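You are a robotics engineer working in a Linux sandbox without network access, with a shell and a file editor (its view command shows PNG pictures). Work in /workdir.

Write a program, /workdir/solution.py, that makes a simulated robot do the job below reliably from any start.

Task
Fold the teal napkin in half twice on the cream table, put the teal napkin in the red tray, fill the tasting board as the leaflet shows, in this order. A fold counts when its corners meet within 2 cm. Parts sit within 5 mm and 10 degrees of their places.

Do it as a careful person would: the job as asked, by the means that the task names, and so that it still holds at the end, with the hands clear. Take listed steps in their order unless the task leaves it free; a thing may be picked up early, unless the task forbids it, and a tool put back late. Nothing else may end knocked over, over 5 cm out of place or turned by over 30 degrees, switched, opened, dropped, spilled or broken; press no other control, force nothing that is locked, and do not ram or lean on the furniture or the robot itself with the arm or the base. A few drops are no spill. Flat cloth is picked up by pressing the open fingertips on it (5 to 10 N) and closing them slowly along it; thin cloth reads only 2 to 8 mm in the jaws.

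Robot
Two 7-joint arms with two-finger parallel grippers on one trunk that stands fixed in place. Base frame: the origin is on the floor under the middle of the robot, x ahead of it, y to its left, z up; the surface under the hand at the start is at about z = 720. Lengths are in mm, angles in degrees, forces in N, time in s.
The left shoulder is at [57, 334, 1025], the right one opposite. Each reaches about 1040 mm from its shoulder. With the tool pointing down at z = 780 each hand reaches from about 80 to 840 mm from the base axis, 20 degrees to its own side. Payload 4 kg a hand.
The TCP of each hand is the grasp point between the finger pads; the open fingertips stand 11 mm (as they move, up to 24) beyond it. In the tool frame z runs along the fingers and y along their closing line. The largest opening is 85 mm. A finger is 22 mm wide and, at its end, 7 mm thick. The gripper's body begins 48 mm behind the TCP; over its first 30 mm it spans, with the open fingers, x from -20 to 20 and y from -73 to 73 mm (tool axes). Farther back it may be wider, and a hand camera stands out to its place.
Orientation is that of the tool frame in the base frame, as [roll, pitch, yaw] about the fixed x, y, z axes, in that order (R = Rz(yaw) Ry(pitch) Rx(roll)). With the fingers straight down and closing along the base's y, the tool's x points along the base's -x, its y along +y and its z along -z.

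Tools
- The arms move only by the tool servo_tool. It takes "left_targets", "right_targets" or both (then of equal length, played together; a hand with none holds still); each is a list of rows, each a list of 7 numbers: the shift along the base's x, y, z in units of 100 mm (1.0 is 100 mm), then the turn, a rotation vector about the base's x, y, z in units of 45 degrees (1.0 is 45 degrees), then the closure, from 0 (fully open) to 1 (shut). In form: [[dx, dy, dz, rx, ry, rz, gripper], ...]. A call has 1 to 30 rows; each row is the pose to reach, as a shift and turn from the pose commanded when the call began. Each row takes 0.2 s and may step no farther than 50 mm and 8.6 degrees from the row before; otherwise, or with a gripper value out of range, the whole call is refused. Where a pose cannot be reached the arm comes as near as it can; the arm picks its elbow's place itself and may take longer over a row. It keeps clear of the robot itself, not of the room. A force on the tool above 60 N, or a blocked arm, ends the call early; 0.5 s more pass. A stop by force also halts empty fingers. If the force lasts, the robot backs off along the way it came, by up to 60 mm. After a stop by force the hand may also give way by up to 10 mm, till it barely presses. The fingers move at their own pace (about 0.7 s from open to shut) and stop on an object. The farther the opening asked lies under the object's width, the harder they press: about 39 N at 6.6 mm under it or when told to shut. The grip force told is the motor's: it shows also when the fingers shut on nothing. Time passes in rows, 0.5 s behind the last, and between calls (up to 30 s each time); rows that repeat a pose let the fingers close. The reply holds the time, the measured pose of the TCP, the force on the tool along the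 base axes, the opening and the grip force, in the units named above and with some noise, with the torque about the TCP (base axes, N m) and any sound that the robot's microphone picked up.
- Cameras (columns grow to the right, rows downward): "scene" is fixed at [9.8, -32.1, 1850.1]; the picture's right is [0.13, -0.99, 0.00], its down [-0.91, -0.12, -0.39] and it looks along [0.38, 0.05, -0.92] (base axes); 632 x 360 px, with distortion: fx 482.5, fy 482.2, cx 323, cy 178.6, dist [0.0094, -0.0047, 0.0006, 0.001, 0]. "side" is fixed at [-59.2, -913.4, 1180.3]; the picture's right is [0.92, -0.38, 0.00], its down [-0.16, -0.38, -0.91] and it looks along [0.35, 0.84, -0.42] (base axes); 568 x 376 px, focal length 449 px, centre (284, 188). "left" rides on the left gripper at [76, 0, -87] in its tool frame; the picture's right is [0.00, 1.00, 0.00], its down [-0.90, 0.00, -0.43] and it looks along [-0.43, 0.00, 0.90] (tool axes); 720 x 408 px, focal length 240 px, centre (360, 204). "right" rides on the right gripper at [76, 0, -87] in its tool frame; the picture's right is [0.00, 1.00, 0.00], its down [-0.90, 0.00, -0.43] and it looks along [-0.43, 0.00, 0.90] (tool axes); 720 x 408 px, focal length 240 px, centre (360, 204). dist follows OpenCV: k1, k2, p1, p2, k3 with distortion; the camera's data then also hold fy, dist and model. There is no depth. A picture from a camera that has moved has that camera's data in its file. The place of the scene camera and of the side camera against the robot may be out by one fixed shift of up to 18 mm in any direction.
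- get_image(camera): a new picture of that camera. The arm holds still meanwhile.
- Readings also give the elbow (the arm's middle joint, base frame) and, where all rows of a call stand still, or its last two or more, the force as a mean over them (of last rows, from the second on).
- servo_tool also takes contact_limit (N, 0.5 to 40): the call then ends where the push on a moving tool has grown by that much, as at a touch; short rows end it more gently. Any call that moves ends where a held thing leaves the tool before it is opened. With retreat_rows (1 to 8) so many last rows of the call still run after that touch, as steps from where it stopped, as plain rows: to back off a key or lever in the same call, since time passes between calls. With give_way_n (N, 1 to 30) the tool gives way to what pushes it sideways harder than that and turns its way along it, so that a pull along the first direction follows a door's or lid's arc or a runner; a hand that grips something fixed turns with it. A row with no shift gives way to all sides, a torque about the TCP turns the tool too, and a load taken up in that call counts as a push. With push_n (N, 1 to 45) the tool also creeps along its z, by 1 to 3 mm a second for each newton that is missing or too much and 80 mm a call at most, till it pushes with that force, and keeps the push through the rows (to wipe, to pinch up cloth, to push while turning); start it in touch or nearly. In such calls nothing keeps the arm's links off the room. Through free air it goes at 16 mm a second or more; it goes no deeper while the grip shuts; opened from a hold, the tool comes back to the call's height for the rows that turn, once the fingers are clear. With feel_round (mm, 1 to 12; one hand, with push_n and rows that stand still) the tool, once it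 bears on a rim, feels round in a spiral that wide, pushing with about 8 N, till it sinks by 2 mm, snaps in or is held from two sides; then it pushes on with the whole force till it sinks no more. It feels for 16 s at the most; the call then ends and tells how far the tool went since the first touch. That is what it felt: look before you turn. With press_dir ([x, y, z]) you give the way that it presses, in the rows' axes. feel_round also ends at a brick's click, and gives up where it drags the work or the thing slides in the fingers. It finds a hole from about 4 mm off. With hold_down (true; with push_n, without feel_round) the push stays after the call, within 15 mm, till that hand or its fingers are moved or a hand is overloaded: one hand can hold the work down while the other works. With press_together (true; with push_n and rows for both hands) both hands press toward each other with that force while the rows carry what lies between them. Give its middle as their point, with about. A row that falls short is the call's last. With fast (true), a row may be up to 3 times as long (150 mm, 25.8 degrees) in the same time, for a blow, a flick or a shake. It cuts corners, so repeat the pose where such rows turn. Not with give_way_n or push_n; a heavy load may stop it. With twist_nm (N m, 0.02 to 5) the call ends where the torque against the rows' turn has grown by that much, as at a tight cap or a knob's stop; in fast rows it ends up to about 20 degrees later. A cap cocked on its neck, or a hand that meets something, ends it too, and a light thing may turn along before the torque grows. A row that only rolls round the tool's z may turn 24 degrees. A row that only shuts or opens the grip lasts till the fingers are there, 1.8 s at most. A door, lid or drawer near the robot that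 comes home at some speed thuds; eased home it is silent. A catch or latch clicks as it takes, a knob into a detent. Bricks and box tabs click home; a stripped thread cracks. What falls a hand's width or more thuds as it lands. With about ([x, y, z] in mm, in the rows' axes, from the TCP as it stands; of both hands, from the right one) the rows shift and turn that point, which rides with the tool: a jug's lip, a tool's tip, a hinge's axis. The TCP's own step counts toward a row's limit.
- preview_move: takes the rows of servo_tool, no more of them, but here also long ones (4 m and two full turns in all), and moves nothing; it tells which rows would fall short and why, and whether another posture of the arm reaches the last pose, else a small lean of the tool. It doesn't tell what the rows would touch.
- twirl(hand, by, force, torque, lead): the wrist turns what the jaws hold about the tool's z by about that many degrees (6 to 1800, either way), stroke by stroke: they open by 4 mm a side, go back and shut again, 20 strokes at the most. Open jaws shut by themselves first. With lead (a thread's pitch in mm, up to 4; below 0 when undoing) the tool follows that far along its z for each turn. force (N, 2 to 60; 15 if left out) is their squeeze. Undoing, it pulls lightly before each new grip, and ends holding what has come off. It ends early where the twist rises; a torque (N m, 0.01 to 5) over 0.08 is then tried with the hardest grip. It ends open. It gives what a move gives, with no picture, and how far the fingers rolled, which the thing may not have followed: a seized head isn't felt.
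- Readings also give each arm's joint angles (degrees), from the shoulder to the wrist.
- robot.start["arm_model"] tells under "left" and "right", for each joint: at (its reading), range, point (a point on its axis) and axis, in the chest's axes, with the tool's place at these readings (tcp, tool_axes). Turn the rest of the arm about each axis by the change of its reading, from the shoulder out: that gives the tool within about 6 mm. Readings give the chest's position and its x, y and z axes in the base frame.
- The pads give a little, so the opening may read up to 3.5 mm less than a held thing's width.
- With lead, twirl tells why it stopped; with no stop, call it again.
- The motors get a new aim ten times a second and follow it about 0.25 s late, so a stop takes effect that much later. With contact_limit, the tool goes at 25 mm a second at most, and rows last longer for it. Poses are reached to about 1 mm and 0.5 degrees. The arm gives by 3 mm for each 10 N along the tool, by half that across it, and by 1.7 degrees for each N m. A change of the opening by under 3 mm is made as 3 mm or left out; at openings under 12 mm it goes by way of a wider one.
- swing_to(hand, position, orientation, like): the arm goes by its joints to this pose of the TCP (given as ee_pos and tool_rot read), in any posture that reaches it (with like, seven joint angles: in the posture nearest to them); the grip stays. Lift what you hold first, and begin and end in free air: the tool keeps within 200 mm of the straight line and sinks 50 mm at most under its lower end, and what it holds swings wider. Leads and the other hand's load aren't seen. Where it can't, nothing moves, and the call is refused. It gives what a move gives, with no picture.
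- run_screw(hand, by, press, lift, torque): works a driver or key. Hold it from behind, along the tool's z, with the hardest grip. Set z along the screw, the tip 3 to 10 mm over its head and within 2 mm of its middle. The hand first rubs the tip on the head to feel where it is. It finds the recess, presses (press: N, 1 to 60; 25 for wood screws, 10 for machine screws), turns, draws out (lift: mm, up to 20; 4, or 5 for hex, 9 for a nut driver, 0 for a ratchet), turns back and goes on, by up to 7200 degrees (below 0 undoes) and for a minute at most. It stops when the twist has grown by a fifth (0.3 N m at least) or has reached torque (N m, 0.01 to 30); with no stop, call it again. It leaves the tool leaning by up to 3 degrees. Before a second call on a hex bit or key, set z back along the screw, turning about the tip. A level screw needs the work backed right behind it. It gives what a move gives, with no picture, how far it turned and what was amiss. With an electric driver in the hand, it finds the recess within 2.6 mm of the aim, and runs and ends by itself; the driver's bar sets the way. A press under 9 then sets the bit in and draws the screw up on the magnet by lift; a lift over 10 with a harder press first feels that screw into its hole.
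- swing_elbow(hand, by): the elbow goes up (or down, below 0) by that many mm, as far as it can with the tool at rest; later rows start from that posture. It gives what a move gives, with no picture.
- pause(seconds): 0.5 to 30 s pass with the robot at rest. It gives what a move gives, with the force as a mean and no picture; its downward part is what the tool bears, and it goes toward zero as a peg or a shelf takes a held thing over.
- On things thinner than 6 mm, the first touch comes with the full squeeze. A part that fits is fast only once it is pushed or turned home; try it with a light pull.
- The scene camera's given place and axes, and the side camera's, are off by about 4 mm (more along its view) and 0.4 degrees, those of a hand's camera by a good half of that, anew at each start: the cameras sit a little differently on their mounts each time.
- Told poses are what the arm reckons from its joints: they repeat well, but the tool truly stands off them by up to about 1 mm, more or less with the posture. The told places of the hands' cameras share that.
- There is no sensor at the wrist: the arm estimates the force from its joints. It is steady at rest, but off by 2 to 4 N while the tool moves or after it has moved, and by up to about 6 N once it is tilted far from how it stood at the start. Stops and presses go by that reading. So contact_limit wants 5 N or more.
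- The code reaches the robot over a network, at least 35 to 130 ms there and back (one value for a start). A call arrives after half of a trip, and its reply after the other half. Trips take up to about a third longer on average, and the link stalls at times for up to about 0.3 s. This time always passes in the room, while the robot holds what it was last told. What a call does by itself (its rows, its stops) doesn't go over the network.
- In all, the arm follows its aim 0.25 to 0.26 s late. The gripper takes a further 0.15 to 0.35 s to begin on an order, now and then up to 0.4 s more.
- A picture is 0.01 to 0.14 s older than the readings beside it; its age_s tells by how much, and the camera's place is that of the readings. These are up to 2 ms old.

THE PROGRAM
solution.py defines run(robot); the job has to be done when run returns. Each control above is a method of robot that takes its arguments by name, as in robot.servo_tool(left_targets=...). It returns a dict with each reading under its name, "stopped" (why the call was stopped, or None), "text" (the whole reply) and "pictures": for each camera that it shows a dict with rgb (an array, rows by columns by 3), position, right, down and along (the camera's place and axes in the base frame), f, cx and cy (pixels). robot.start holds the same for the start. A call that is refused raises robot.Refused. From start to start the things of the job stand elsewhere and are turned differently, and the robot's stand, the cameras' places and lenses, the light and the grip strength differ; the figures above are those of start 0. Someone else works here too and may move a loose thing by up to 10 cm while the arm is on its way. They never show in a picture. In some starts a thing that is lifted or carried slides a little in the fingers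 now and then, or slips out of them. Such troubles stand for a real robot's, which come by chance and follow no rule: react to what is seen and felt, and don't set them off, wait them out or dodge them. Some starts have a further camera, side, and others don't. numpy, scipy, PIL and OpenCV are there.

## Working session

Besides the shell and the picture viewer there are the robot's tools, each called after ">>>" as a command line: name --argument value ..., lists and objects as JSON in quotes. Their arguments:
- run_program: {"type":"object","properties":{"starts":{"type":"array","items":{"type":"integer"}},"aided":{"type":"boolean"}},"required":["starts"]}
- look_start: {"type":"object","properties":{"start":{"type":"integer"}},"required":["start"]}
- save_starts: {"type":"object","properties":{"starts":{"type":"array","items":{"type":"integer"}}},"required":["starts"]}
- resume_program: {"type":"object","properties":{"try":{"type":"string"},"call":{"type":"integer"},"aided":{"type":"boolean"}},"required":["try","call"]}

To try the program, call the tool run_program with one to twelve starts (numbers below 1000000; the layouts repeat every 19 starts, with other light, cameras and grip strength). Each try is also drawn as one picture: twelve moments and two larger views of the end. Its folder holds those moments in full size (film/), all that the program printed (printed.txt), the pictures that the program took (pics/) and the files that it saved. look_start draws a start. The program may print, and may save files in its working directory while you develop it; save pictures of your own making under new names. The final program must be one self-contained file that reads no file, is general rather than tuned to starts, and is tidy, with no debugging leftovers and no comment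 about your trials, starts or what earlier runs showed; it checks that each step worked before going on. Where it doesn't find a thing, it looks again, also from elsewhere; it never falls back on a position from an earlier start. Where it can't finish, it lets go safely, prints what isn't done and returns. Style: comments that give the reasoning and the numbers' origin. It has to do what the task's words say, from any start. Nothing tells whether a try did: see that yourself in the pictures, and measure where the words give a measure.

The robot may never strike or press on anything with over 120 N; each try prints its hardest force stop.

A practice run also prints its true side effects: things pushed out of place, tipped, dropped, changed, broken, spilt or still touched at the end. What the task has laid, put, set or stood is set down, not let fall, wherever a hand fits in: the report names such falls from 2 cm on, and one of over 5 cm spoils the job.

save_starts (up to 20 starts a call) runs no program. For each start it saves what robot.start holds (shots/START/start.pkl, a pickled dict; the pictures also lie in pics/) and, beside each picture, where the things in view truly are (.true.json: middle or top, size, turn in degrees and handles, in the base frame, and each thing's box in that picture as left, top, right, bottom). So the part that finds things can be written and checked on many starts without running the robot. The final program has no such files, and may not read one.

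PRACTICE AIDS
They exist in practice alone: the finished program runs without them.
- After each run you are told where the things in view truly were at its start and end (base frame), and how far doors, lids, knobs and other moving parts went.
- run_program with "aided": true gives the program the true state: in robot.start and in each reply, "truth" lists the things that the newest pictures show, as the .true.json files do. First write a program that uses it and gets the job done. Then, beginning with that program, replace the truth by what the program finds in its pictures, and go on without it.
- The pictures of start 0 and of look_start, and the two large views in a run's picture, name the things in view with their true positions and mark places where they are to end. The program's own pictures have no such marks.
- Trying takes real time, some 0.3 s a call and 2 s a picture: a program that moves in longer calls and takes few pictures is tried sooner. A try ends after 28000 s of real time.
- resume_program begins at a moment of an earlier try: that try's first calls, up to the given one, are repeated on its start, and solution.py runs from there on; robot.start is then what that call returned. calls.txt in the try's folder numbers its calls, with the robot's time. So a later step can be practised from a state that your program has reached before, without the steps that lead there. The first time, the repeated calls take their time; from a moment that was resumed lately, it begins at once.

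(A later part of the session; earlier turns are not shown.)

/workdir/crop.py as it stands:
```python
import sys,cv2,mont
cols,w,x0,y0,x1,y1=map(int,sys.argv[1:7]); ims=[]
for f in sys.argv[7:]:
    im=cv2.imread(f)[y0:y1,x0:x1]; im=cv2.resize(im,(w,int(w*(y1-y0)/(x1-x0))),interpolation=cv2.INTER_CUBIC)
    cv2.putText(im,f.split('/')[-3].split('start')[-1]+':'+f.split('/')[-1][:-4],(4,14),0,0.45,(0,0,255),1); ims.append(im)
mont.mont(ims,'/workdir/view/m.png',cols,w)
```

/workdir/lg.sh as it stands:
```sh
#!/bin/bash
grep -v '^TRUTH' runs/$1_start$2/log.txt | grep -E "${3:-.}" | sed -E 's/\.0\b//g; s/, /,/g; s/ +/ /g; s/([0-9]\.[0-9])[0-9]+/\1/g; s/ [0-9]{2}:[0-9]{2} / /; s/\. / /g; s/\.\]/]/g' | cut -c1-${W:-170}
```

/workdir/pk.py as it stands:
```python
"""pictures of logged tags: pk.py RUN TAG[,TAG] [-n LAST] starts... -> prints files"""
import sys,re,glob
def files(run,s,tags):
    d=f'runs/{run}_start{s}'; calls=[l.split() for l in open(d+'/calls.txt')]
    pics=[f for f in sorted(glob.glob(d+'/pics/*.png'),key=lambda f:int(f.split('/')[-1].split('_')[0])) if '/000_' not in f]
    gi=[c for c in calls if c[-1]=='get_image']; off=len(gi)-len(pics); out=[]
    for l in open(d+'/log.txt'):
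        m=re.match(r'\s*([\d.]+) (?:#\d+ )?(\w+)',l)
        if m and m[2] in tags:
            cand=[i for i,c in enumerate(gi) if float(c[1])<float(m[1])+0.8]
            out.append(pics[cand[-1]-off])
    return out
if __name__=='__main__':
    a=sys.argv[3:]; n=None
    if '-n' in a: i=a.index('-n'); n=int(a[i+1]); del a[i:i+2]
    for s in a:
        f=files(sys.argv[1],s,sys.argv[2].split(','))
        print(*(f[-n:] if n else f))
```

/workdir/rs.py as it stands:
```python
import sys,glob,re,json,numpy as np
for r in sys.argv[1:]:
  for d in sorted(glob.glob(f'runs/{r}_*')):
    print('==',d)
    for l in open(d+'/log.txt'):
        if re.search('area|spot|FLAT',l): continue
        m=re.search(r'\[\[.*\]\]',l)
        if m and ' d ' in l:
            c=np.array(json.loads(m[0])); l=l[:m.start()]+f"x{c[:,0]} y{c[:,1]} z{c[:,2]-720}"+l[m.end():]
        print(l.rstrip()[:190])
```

```bash
cd /workdir; python3 rs.py 066 067; python3 crop.py 4 470 200 100 520 300 $(python3 pk.py 066 stage -n 5 57) $(python3 pk.py 067 stage -n 7 57)
```

```text
== runs/066_start57
VARIANT /workdir/q/01.py pin_first(n,stages=3,lift=35,give=4,R=(17,6,48.))
322.4 #3 look x[601 293 293 605] y[-238 -224 -228 -240] z[8 9 4 1] d 308 6 312 8 x 308 313 top 729.0 open 0.51
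344.4 #13 stage x[601 293 293 605] y[-238 -224 -228 -240] z[7 9 4 1] d 308 6 312 7 x 308 313 top 729.0 open 0.51
  pinched l 3.2/18 r 48.8/2
349.6 #16 stage x[599 300 298 604] y[-210 -197 -201 -210] z[ 7 10  5  1] d 299 7 306 8 x 301 304 top 750.0 open 0.45
351.2 #18 stage x[598 303 300 603] y[-203 -192 -197 -203] z[7 9 4 1] d 295 8 303 8 x 298 300 top 779.0 open 0.44
F [-1.3 -2.4 -2.7] [-1.1  0.2  8.1]
353.4 #20 stage x[594 307 305 599] y[-205 -196 -200 -206] z[7 9 4 1] d 287 7 294 8 x 289 292 top 779.0 open 0.42
355.4 #22 stage x[587 316 314 591] y[-213 -206 -211 -214] z[7 9 3 1] d 271 8 277 7 x 273 275 top 778.0 open 0.41
362.1 #24 stage x[574 317 315 584] y[-230 -208 -213 -223] z[7 9 3 1] d 258 8 269 14 x 260 268 top 778.0 open 0.4
  pinched l 3.2/17 r 4.4/3
    wad l 3.2/17 r 4.4/3
    again l 3.2/17 r 3.2/8
    wad l 3.2/17 r 3.2/8
    again l 3.2/16 r 4.0/3
    wad l 3.2/16 r 4.0/3
    again l 3.2/17 r 3.6/6
380.4 #28 pinched x[571 317 315 582] y[-233 -208 -213 -225] z[7 9 4 1] d 255 7 267 15 x 257 266 top 778.0 open 0.4
382.0 #30 stage x[539 344 342 550] y[-236 -212 -217 -230] z[8 8 4 1] d 196 7 208 14 x 198 207 top 815.0 open 0.32
384.4 #32 hang x[460 431 442 452] y[-238 -219 -223 -222] z[51 38 30 31] d 37 14 10 27 x 31 22 top 920.0 open 0.06
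   l 3.2/17 r 3.2/5
== runs/067_start57
VARIANT /workdir/q/02.py pin_first(n,stages=4,lift=45,give=6,R=(19,6,66.))
322.3 #3 look x[601 293 293 605] y[-238 -224 -228 -240] z[8 9 4 1] d 308 6 312 8 x 308 313 top 729.0 open 0.51
344.6 #13 stage x[601 294 293 605] y[-238 -224 -228 -240] z[8 9 4 1] d 307 6 312 8 x 308 312 top 729.0 open 0.51
  pinched l 3.2/20 r 67.2/2
350.7 #16 stage x[600 300 298 604] y[-212 -197 -202 -213] z[ 7 10  4  1] d 300 8 306 7 x 302 305 top 751.0 open 0.45
352.6 #18 stage x[599 303 300 603] y[-203 -189 -195 -203] z[ 7 10  4  1] d 296 9 303 7 x 299 300 top 787.0 open 0.43
F [-2.5 -4.  -3.5] [-0.3  0.8  7.8]
354.0 #20 stage x[596 309 306 600] y[-203 -193 -198 -203] z[7 9 4 1] d 287 8 294 7 x 290 291 top 787.0 open 0.42
356.2 #22 stage x[586 316 313 590] y[-211 -200 -206 -211] z[7 9 3 1] d 270 9 277 7 x 273 274 top 788.0 open 0.4
358.2 #24 stage x[580 322 320 584] y[-216 -206 -212 -217] z[7 9 2 1] d 258 9 264 7 x 260 262 top 788.0 open 0.39
360.4 #26 stage x[572 328 326 575] y[-221 -212 -218 -221] z[7 9 3 1] d 244 9 249 7 x 246 247 top 786.0 open 0.37
  pinched l 3.2/20 r 2.8/22
360.4 #27 pinched x[572 328 326 575] y[-221 -212 -218 -221] z[7 9 3 1] d 244 9 249 7 x 246 247 top 786.0 open 0.37
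362.1 #29 stage x[542 359 358 545] y[-237 -231 -236 -237] z[7 8 4 1] d 183 6 187 7 x 184 186 top 815.0 open 0.31
364.5 #31 hang x[470 429 442 456] y[-242 -237 -244 -237] z[55 56 51 49] d 41 16 16 16 x 28 28 top 923.0 open 0.06
   l 3.2/19 r 2.8/21
```

View /workdir/view/m.png

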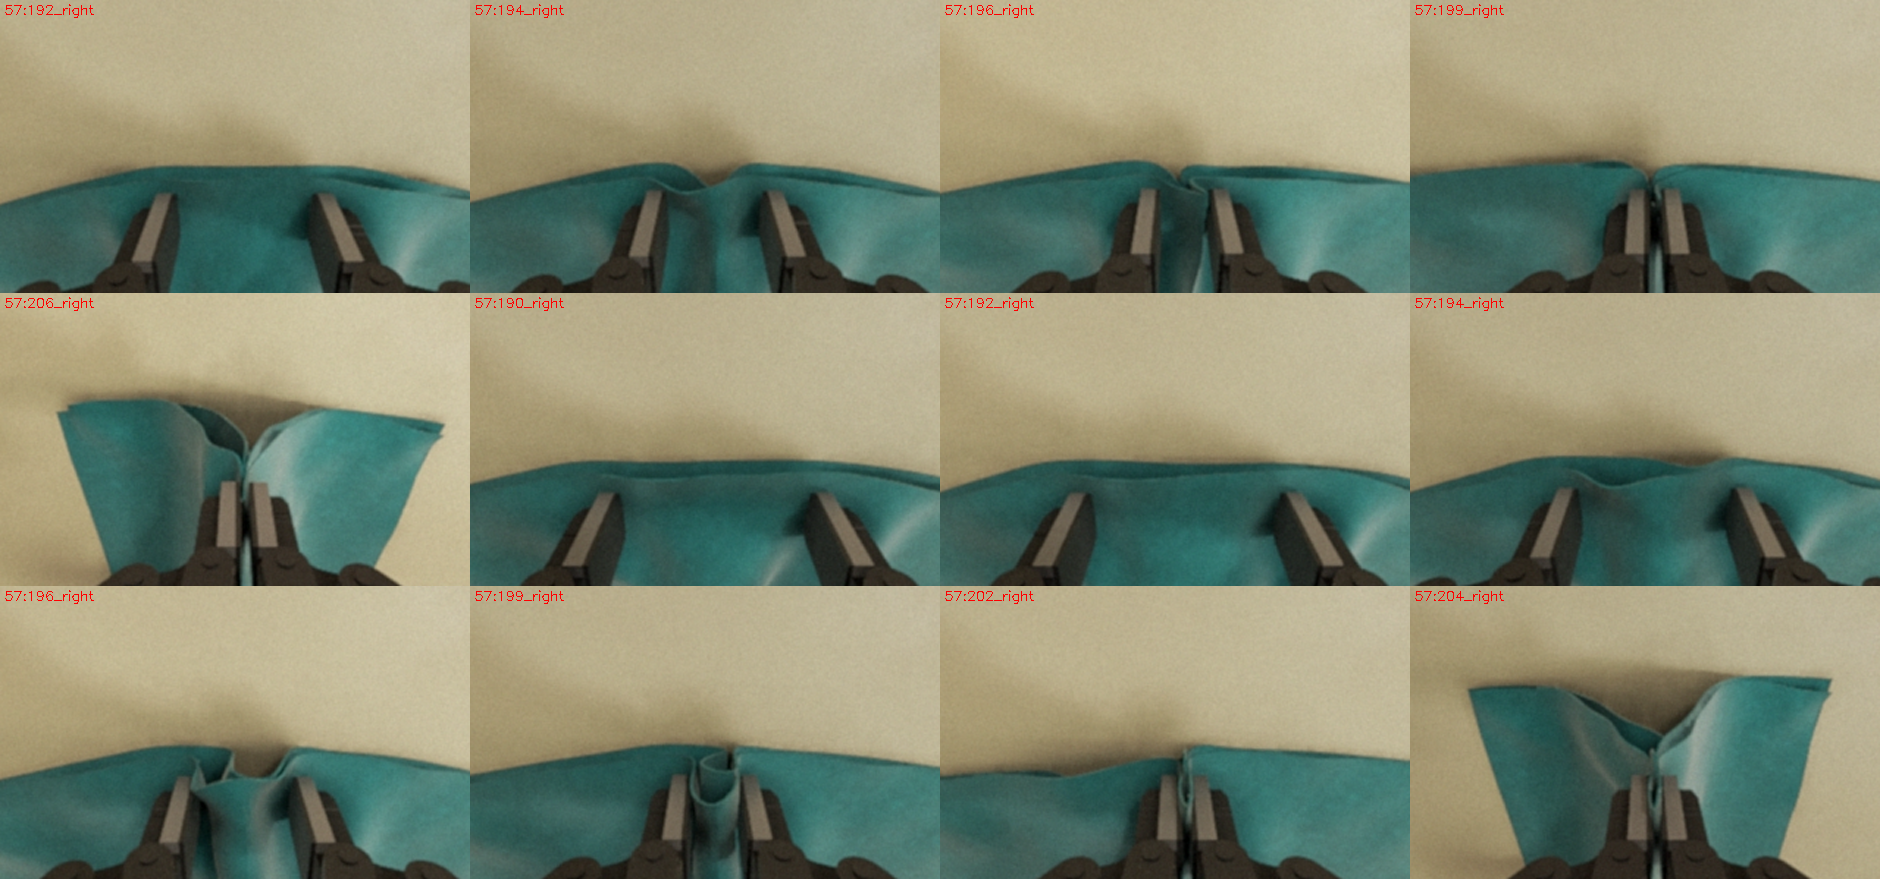

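```bash
cd /workdir; python3 crop.py 4 470 160 0 560 300 $(python3 pk.py 064 look 3819 | cut -d' ' -f2-5) $(python3 pk.py 064 look 3847| cut -d' ' -f2-5) $(python3 pk.py 064 look 3825| cut -d' ' -f3-4) $(python3 pk.py 064 look 3831| cut -d' ' -f2-3); for s in 3819 3847 3825 3831; do echo $s; grep -A1 " look " runs/064_start$s/log.txt | grep area | tail -n +2| cut -c1-230; done; W=200 ./lg.sh 064 3831 | sed -n 36,50p
```

```text
3819
    area 0.94 True [315.5 316.1] [([275.0, -38.0], 96, [278.0, 311.0], 0), ([345.0, -328.0], 60, [22.0, 24.0], 6), ([598.0, -331.0], 88, [311.0, 183.0], 2), ([585.0, -19.0], 93, [283.0, 311.0], 3)]
    area 0.88 True [297.9 303.9] [([320.0, -7.0], 89, [281.0, 203.0], 2), ([305.0, -290.0], 89, [297.0, 278.0], 3), ([604.0, -305.0], 94, [158.0, 299.0], 1), ([618.0, -13.0], 90, [84.0, 173.0], 2)]
    area 0.97 True [318.2 310.9] [([312.0, 13.0], 94, [312.0, 273.0], 1), ([309.0, -304.0], 90, [297.0, 312.0], 4), ([608.0, -297.0], 97, [193.0, 300.0], 0), ([619.0, -17.0], 96, [214.0, 208.0], 0)]
    area 0.97 True [313.8 312.3] [([312.0, -7.0], 94, [312.0, 305.0], 1), ([312.0, -321.0], 93, [295.0, 312.0], 2), ([610.0, -303.0], 100, [290.0, 63.0], 2), ([616.0, -11.0], 94, [305.0, 291.0], 1)]
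3847
    area 0.95 True [318.1 312.3] [([368.0, 91.0], 97, [248.0, 189.0], 0), ([344.0, -180.0], 71, [44.0, 21.0], 7), ([638.0, -251.0], 89, [263.0, 273.0], 2)]
    area 0.95 True [311.7 316.6] [([392.0, 88.0], 124, [18.0, 252.0], 1), ([359.0, 67.0], 110, [276.0, 29.0], 3), ([360.0, -211.0], 95, [262.0, 277.0], 1), ([645.0, 115.0], 96, [253.0, 198.0], 0)]
    area 0.94 True [317.2 307.6] [([409.0, 120.0], 98, [243.0, 272.0], 1), ([379.0, -188.0], 105, [297.0, 268.0], 2), ([676.0, -213.0], 95, [107.0, 297.0], 0), ([695.0, 23.0], 124, [23.0, 109.0], 1), ([676.0, 75.0], 111, [271.0, 4
    area 0.95 True [320.9 306.2] [([435.0, 137.0], 97, [303.0, 269.0], 1), ([380.0, -167.0], 102, [267.0, 303.0], 3), ([675.0, -219.0], 98, [108.0, 193.0], 0), ([696.0, 73.0], 123, [269.0, 53.0], 1)]
3825
    area 0.40 True [169.3 363.8] [([516.0, 145.0], 81, [34.0, 78.0], 3), ([503.0, 108.0], 114, [30.0, 34.0], 3), ([586.0, -227.0], 49, [257.0, 143.0], 6), ([597.0, 109.0], 83, [24.0, 44.0], 1)]
    area 0.69 True [307.9 303.3] [([282.0, 122.0], 99, [297.0, 84.0], 1), ([311.0, -181.0], 85, [39.0, 68.0], 3), ([346.0, -167.0], 113, [34.0, 35.0], 1), ([562.0, -65.0], 123, [169.0, 168.0], 1), ([589.0, 105.0], 81, [278.0, 172.
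    area 0.97 True [310.6 312. ] [([321.0, 150.0], 97, [258.0, 294.0], 0), ([302.0, -158.0], 95, [299.0, 258.0], 2), ([603.0, -178.0], 75, [39.0, 299.0], 5), ([613.0, 122.0], 111, [295.0, 83.0], 0)]
3831
    area 0.96 True [318.3 315.8] [([286.0, 81.0], 96, [300.0, 281.0], 1), ([292.0, -218.0], 92, [91.0, 98.0], 0), ([585.0, -238.0], 91, [223.0, 204.0], 1), ([564.0, 75.0], 102, [278.0, 124.0], 0)]
161.8 #64 tent [[527,-273,744],[274,-109,721],[466,141,721],[377,-17,721]] d 302 315 181 298 x 419 138 top 750 open 0.6
 area 0.6 True [316.9 294.3] [([541,82],96,[17,307],1,337),([466,139],87,[309,89],1,397),([274,-110],96,[199,312],2,289),([531,-263],48,[68,84],7,22)]
 pinch right [ 304.6 -102.9 743.3] -170 [-0 0] op 46 w 2 41.9
 pinch left [427 109.6 743.3] 102 [-0 -0] op 46 w 2 42
 flat True -1
201.9 #83 hang [[697,-212,784],[660,-204,1046],[656,85,1049],[709,83,795]] d 265 289 259 295 x 400 384 top 1057 open 0.1
207.7 #85 trailed [[589,-239,721],[299,-205,744],[295,83,751],[542,61,721]] d 293 288 250 304 x 437 361 top 751 open 0.8
230 #96 look [[586,-240,722],[291,-217,724],[287,83,726],[541,60,721]] d 296 300 255 303 x 440 373 top 738 open 0.9
 area 0.9 True [318.3 315.8] [([286,81],96,[300,281],1),([292,-218],92,[91,98],0),([585,-238],91,[223,204],1),([564,75],102,[278,124],0)]
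 pinch right [ 312.4 -191.8 742.6] -131 [0 0] op 46 w 2 42
 pinch left [ 558.4 -217.3 743.9] 130 [ 4 -5] op 46 w 2 41.6
 flat True 1
278.9 #115 hang [[198,87,1089],[191,-196,1089],[159,-232,824],[179,54,815]] d 283 269 287 277 x 417 371 top 1089 open 0.1
287.4 #118 trailed [[603,87,749],[601,-195,751],[315,-173,721],[304,74,723]] d 282 288 247 300 x 389 402 top 751 open 0.7
TEXT 317.2 ['right hand out of reach,approached as far as the arm can: row 1 (row 1: joint 6 at its end (1 is at the shoulder); short by 5 mm and 1 degrees)[[39,337,1445],[208,-186,1392]]']
```

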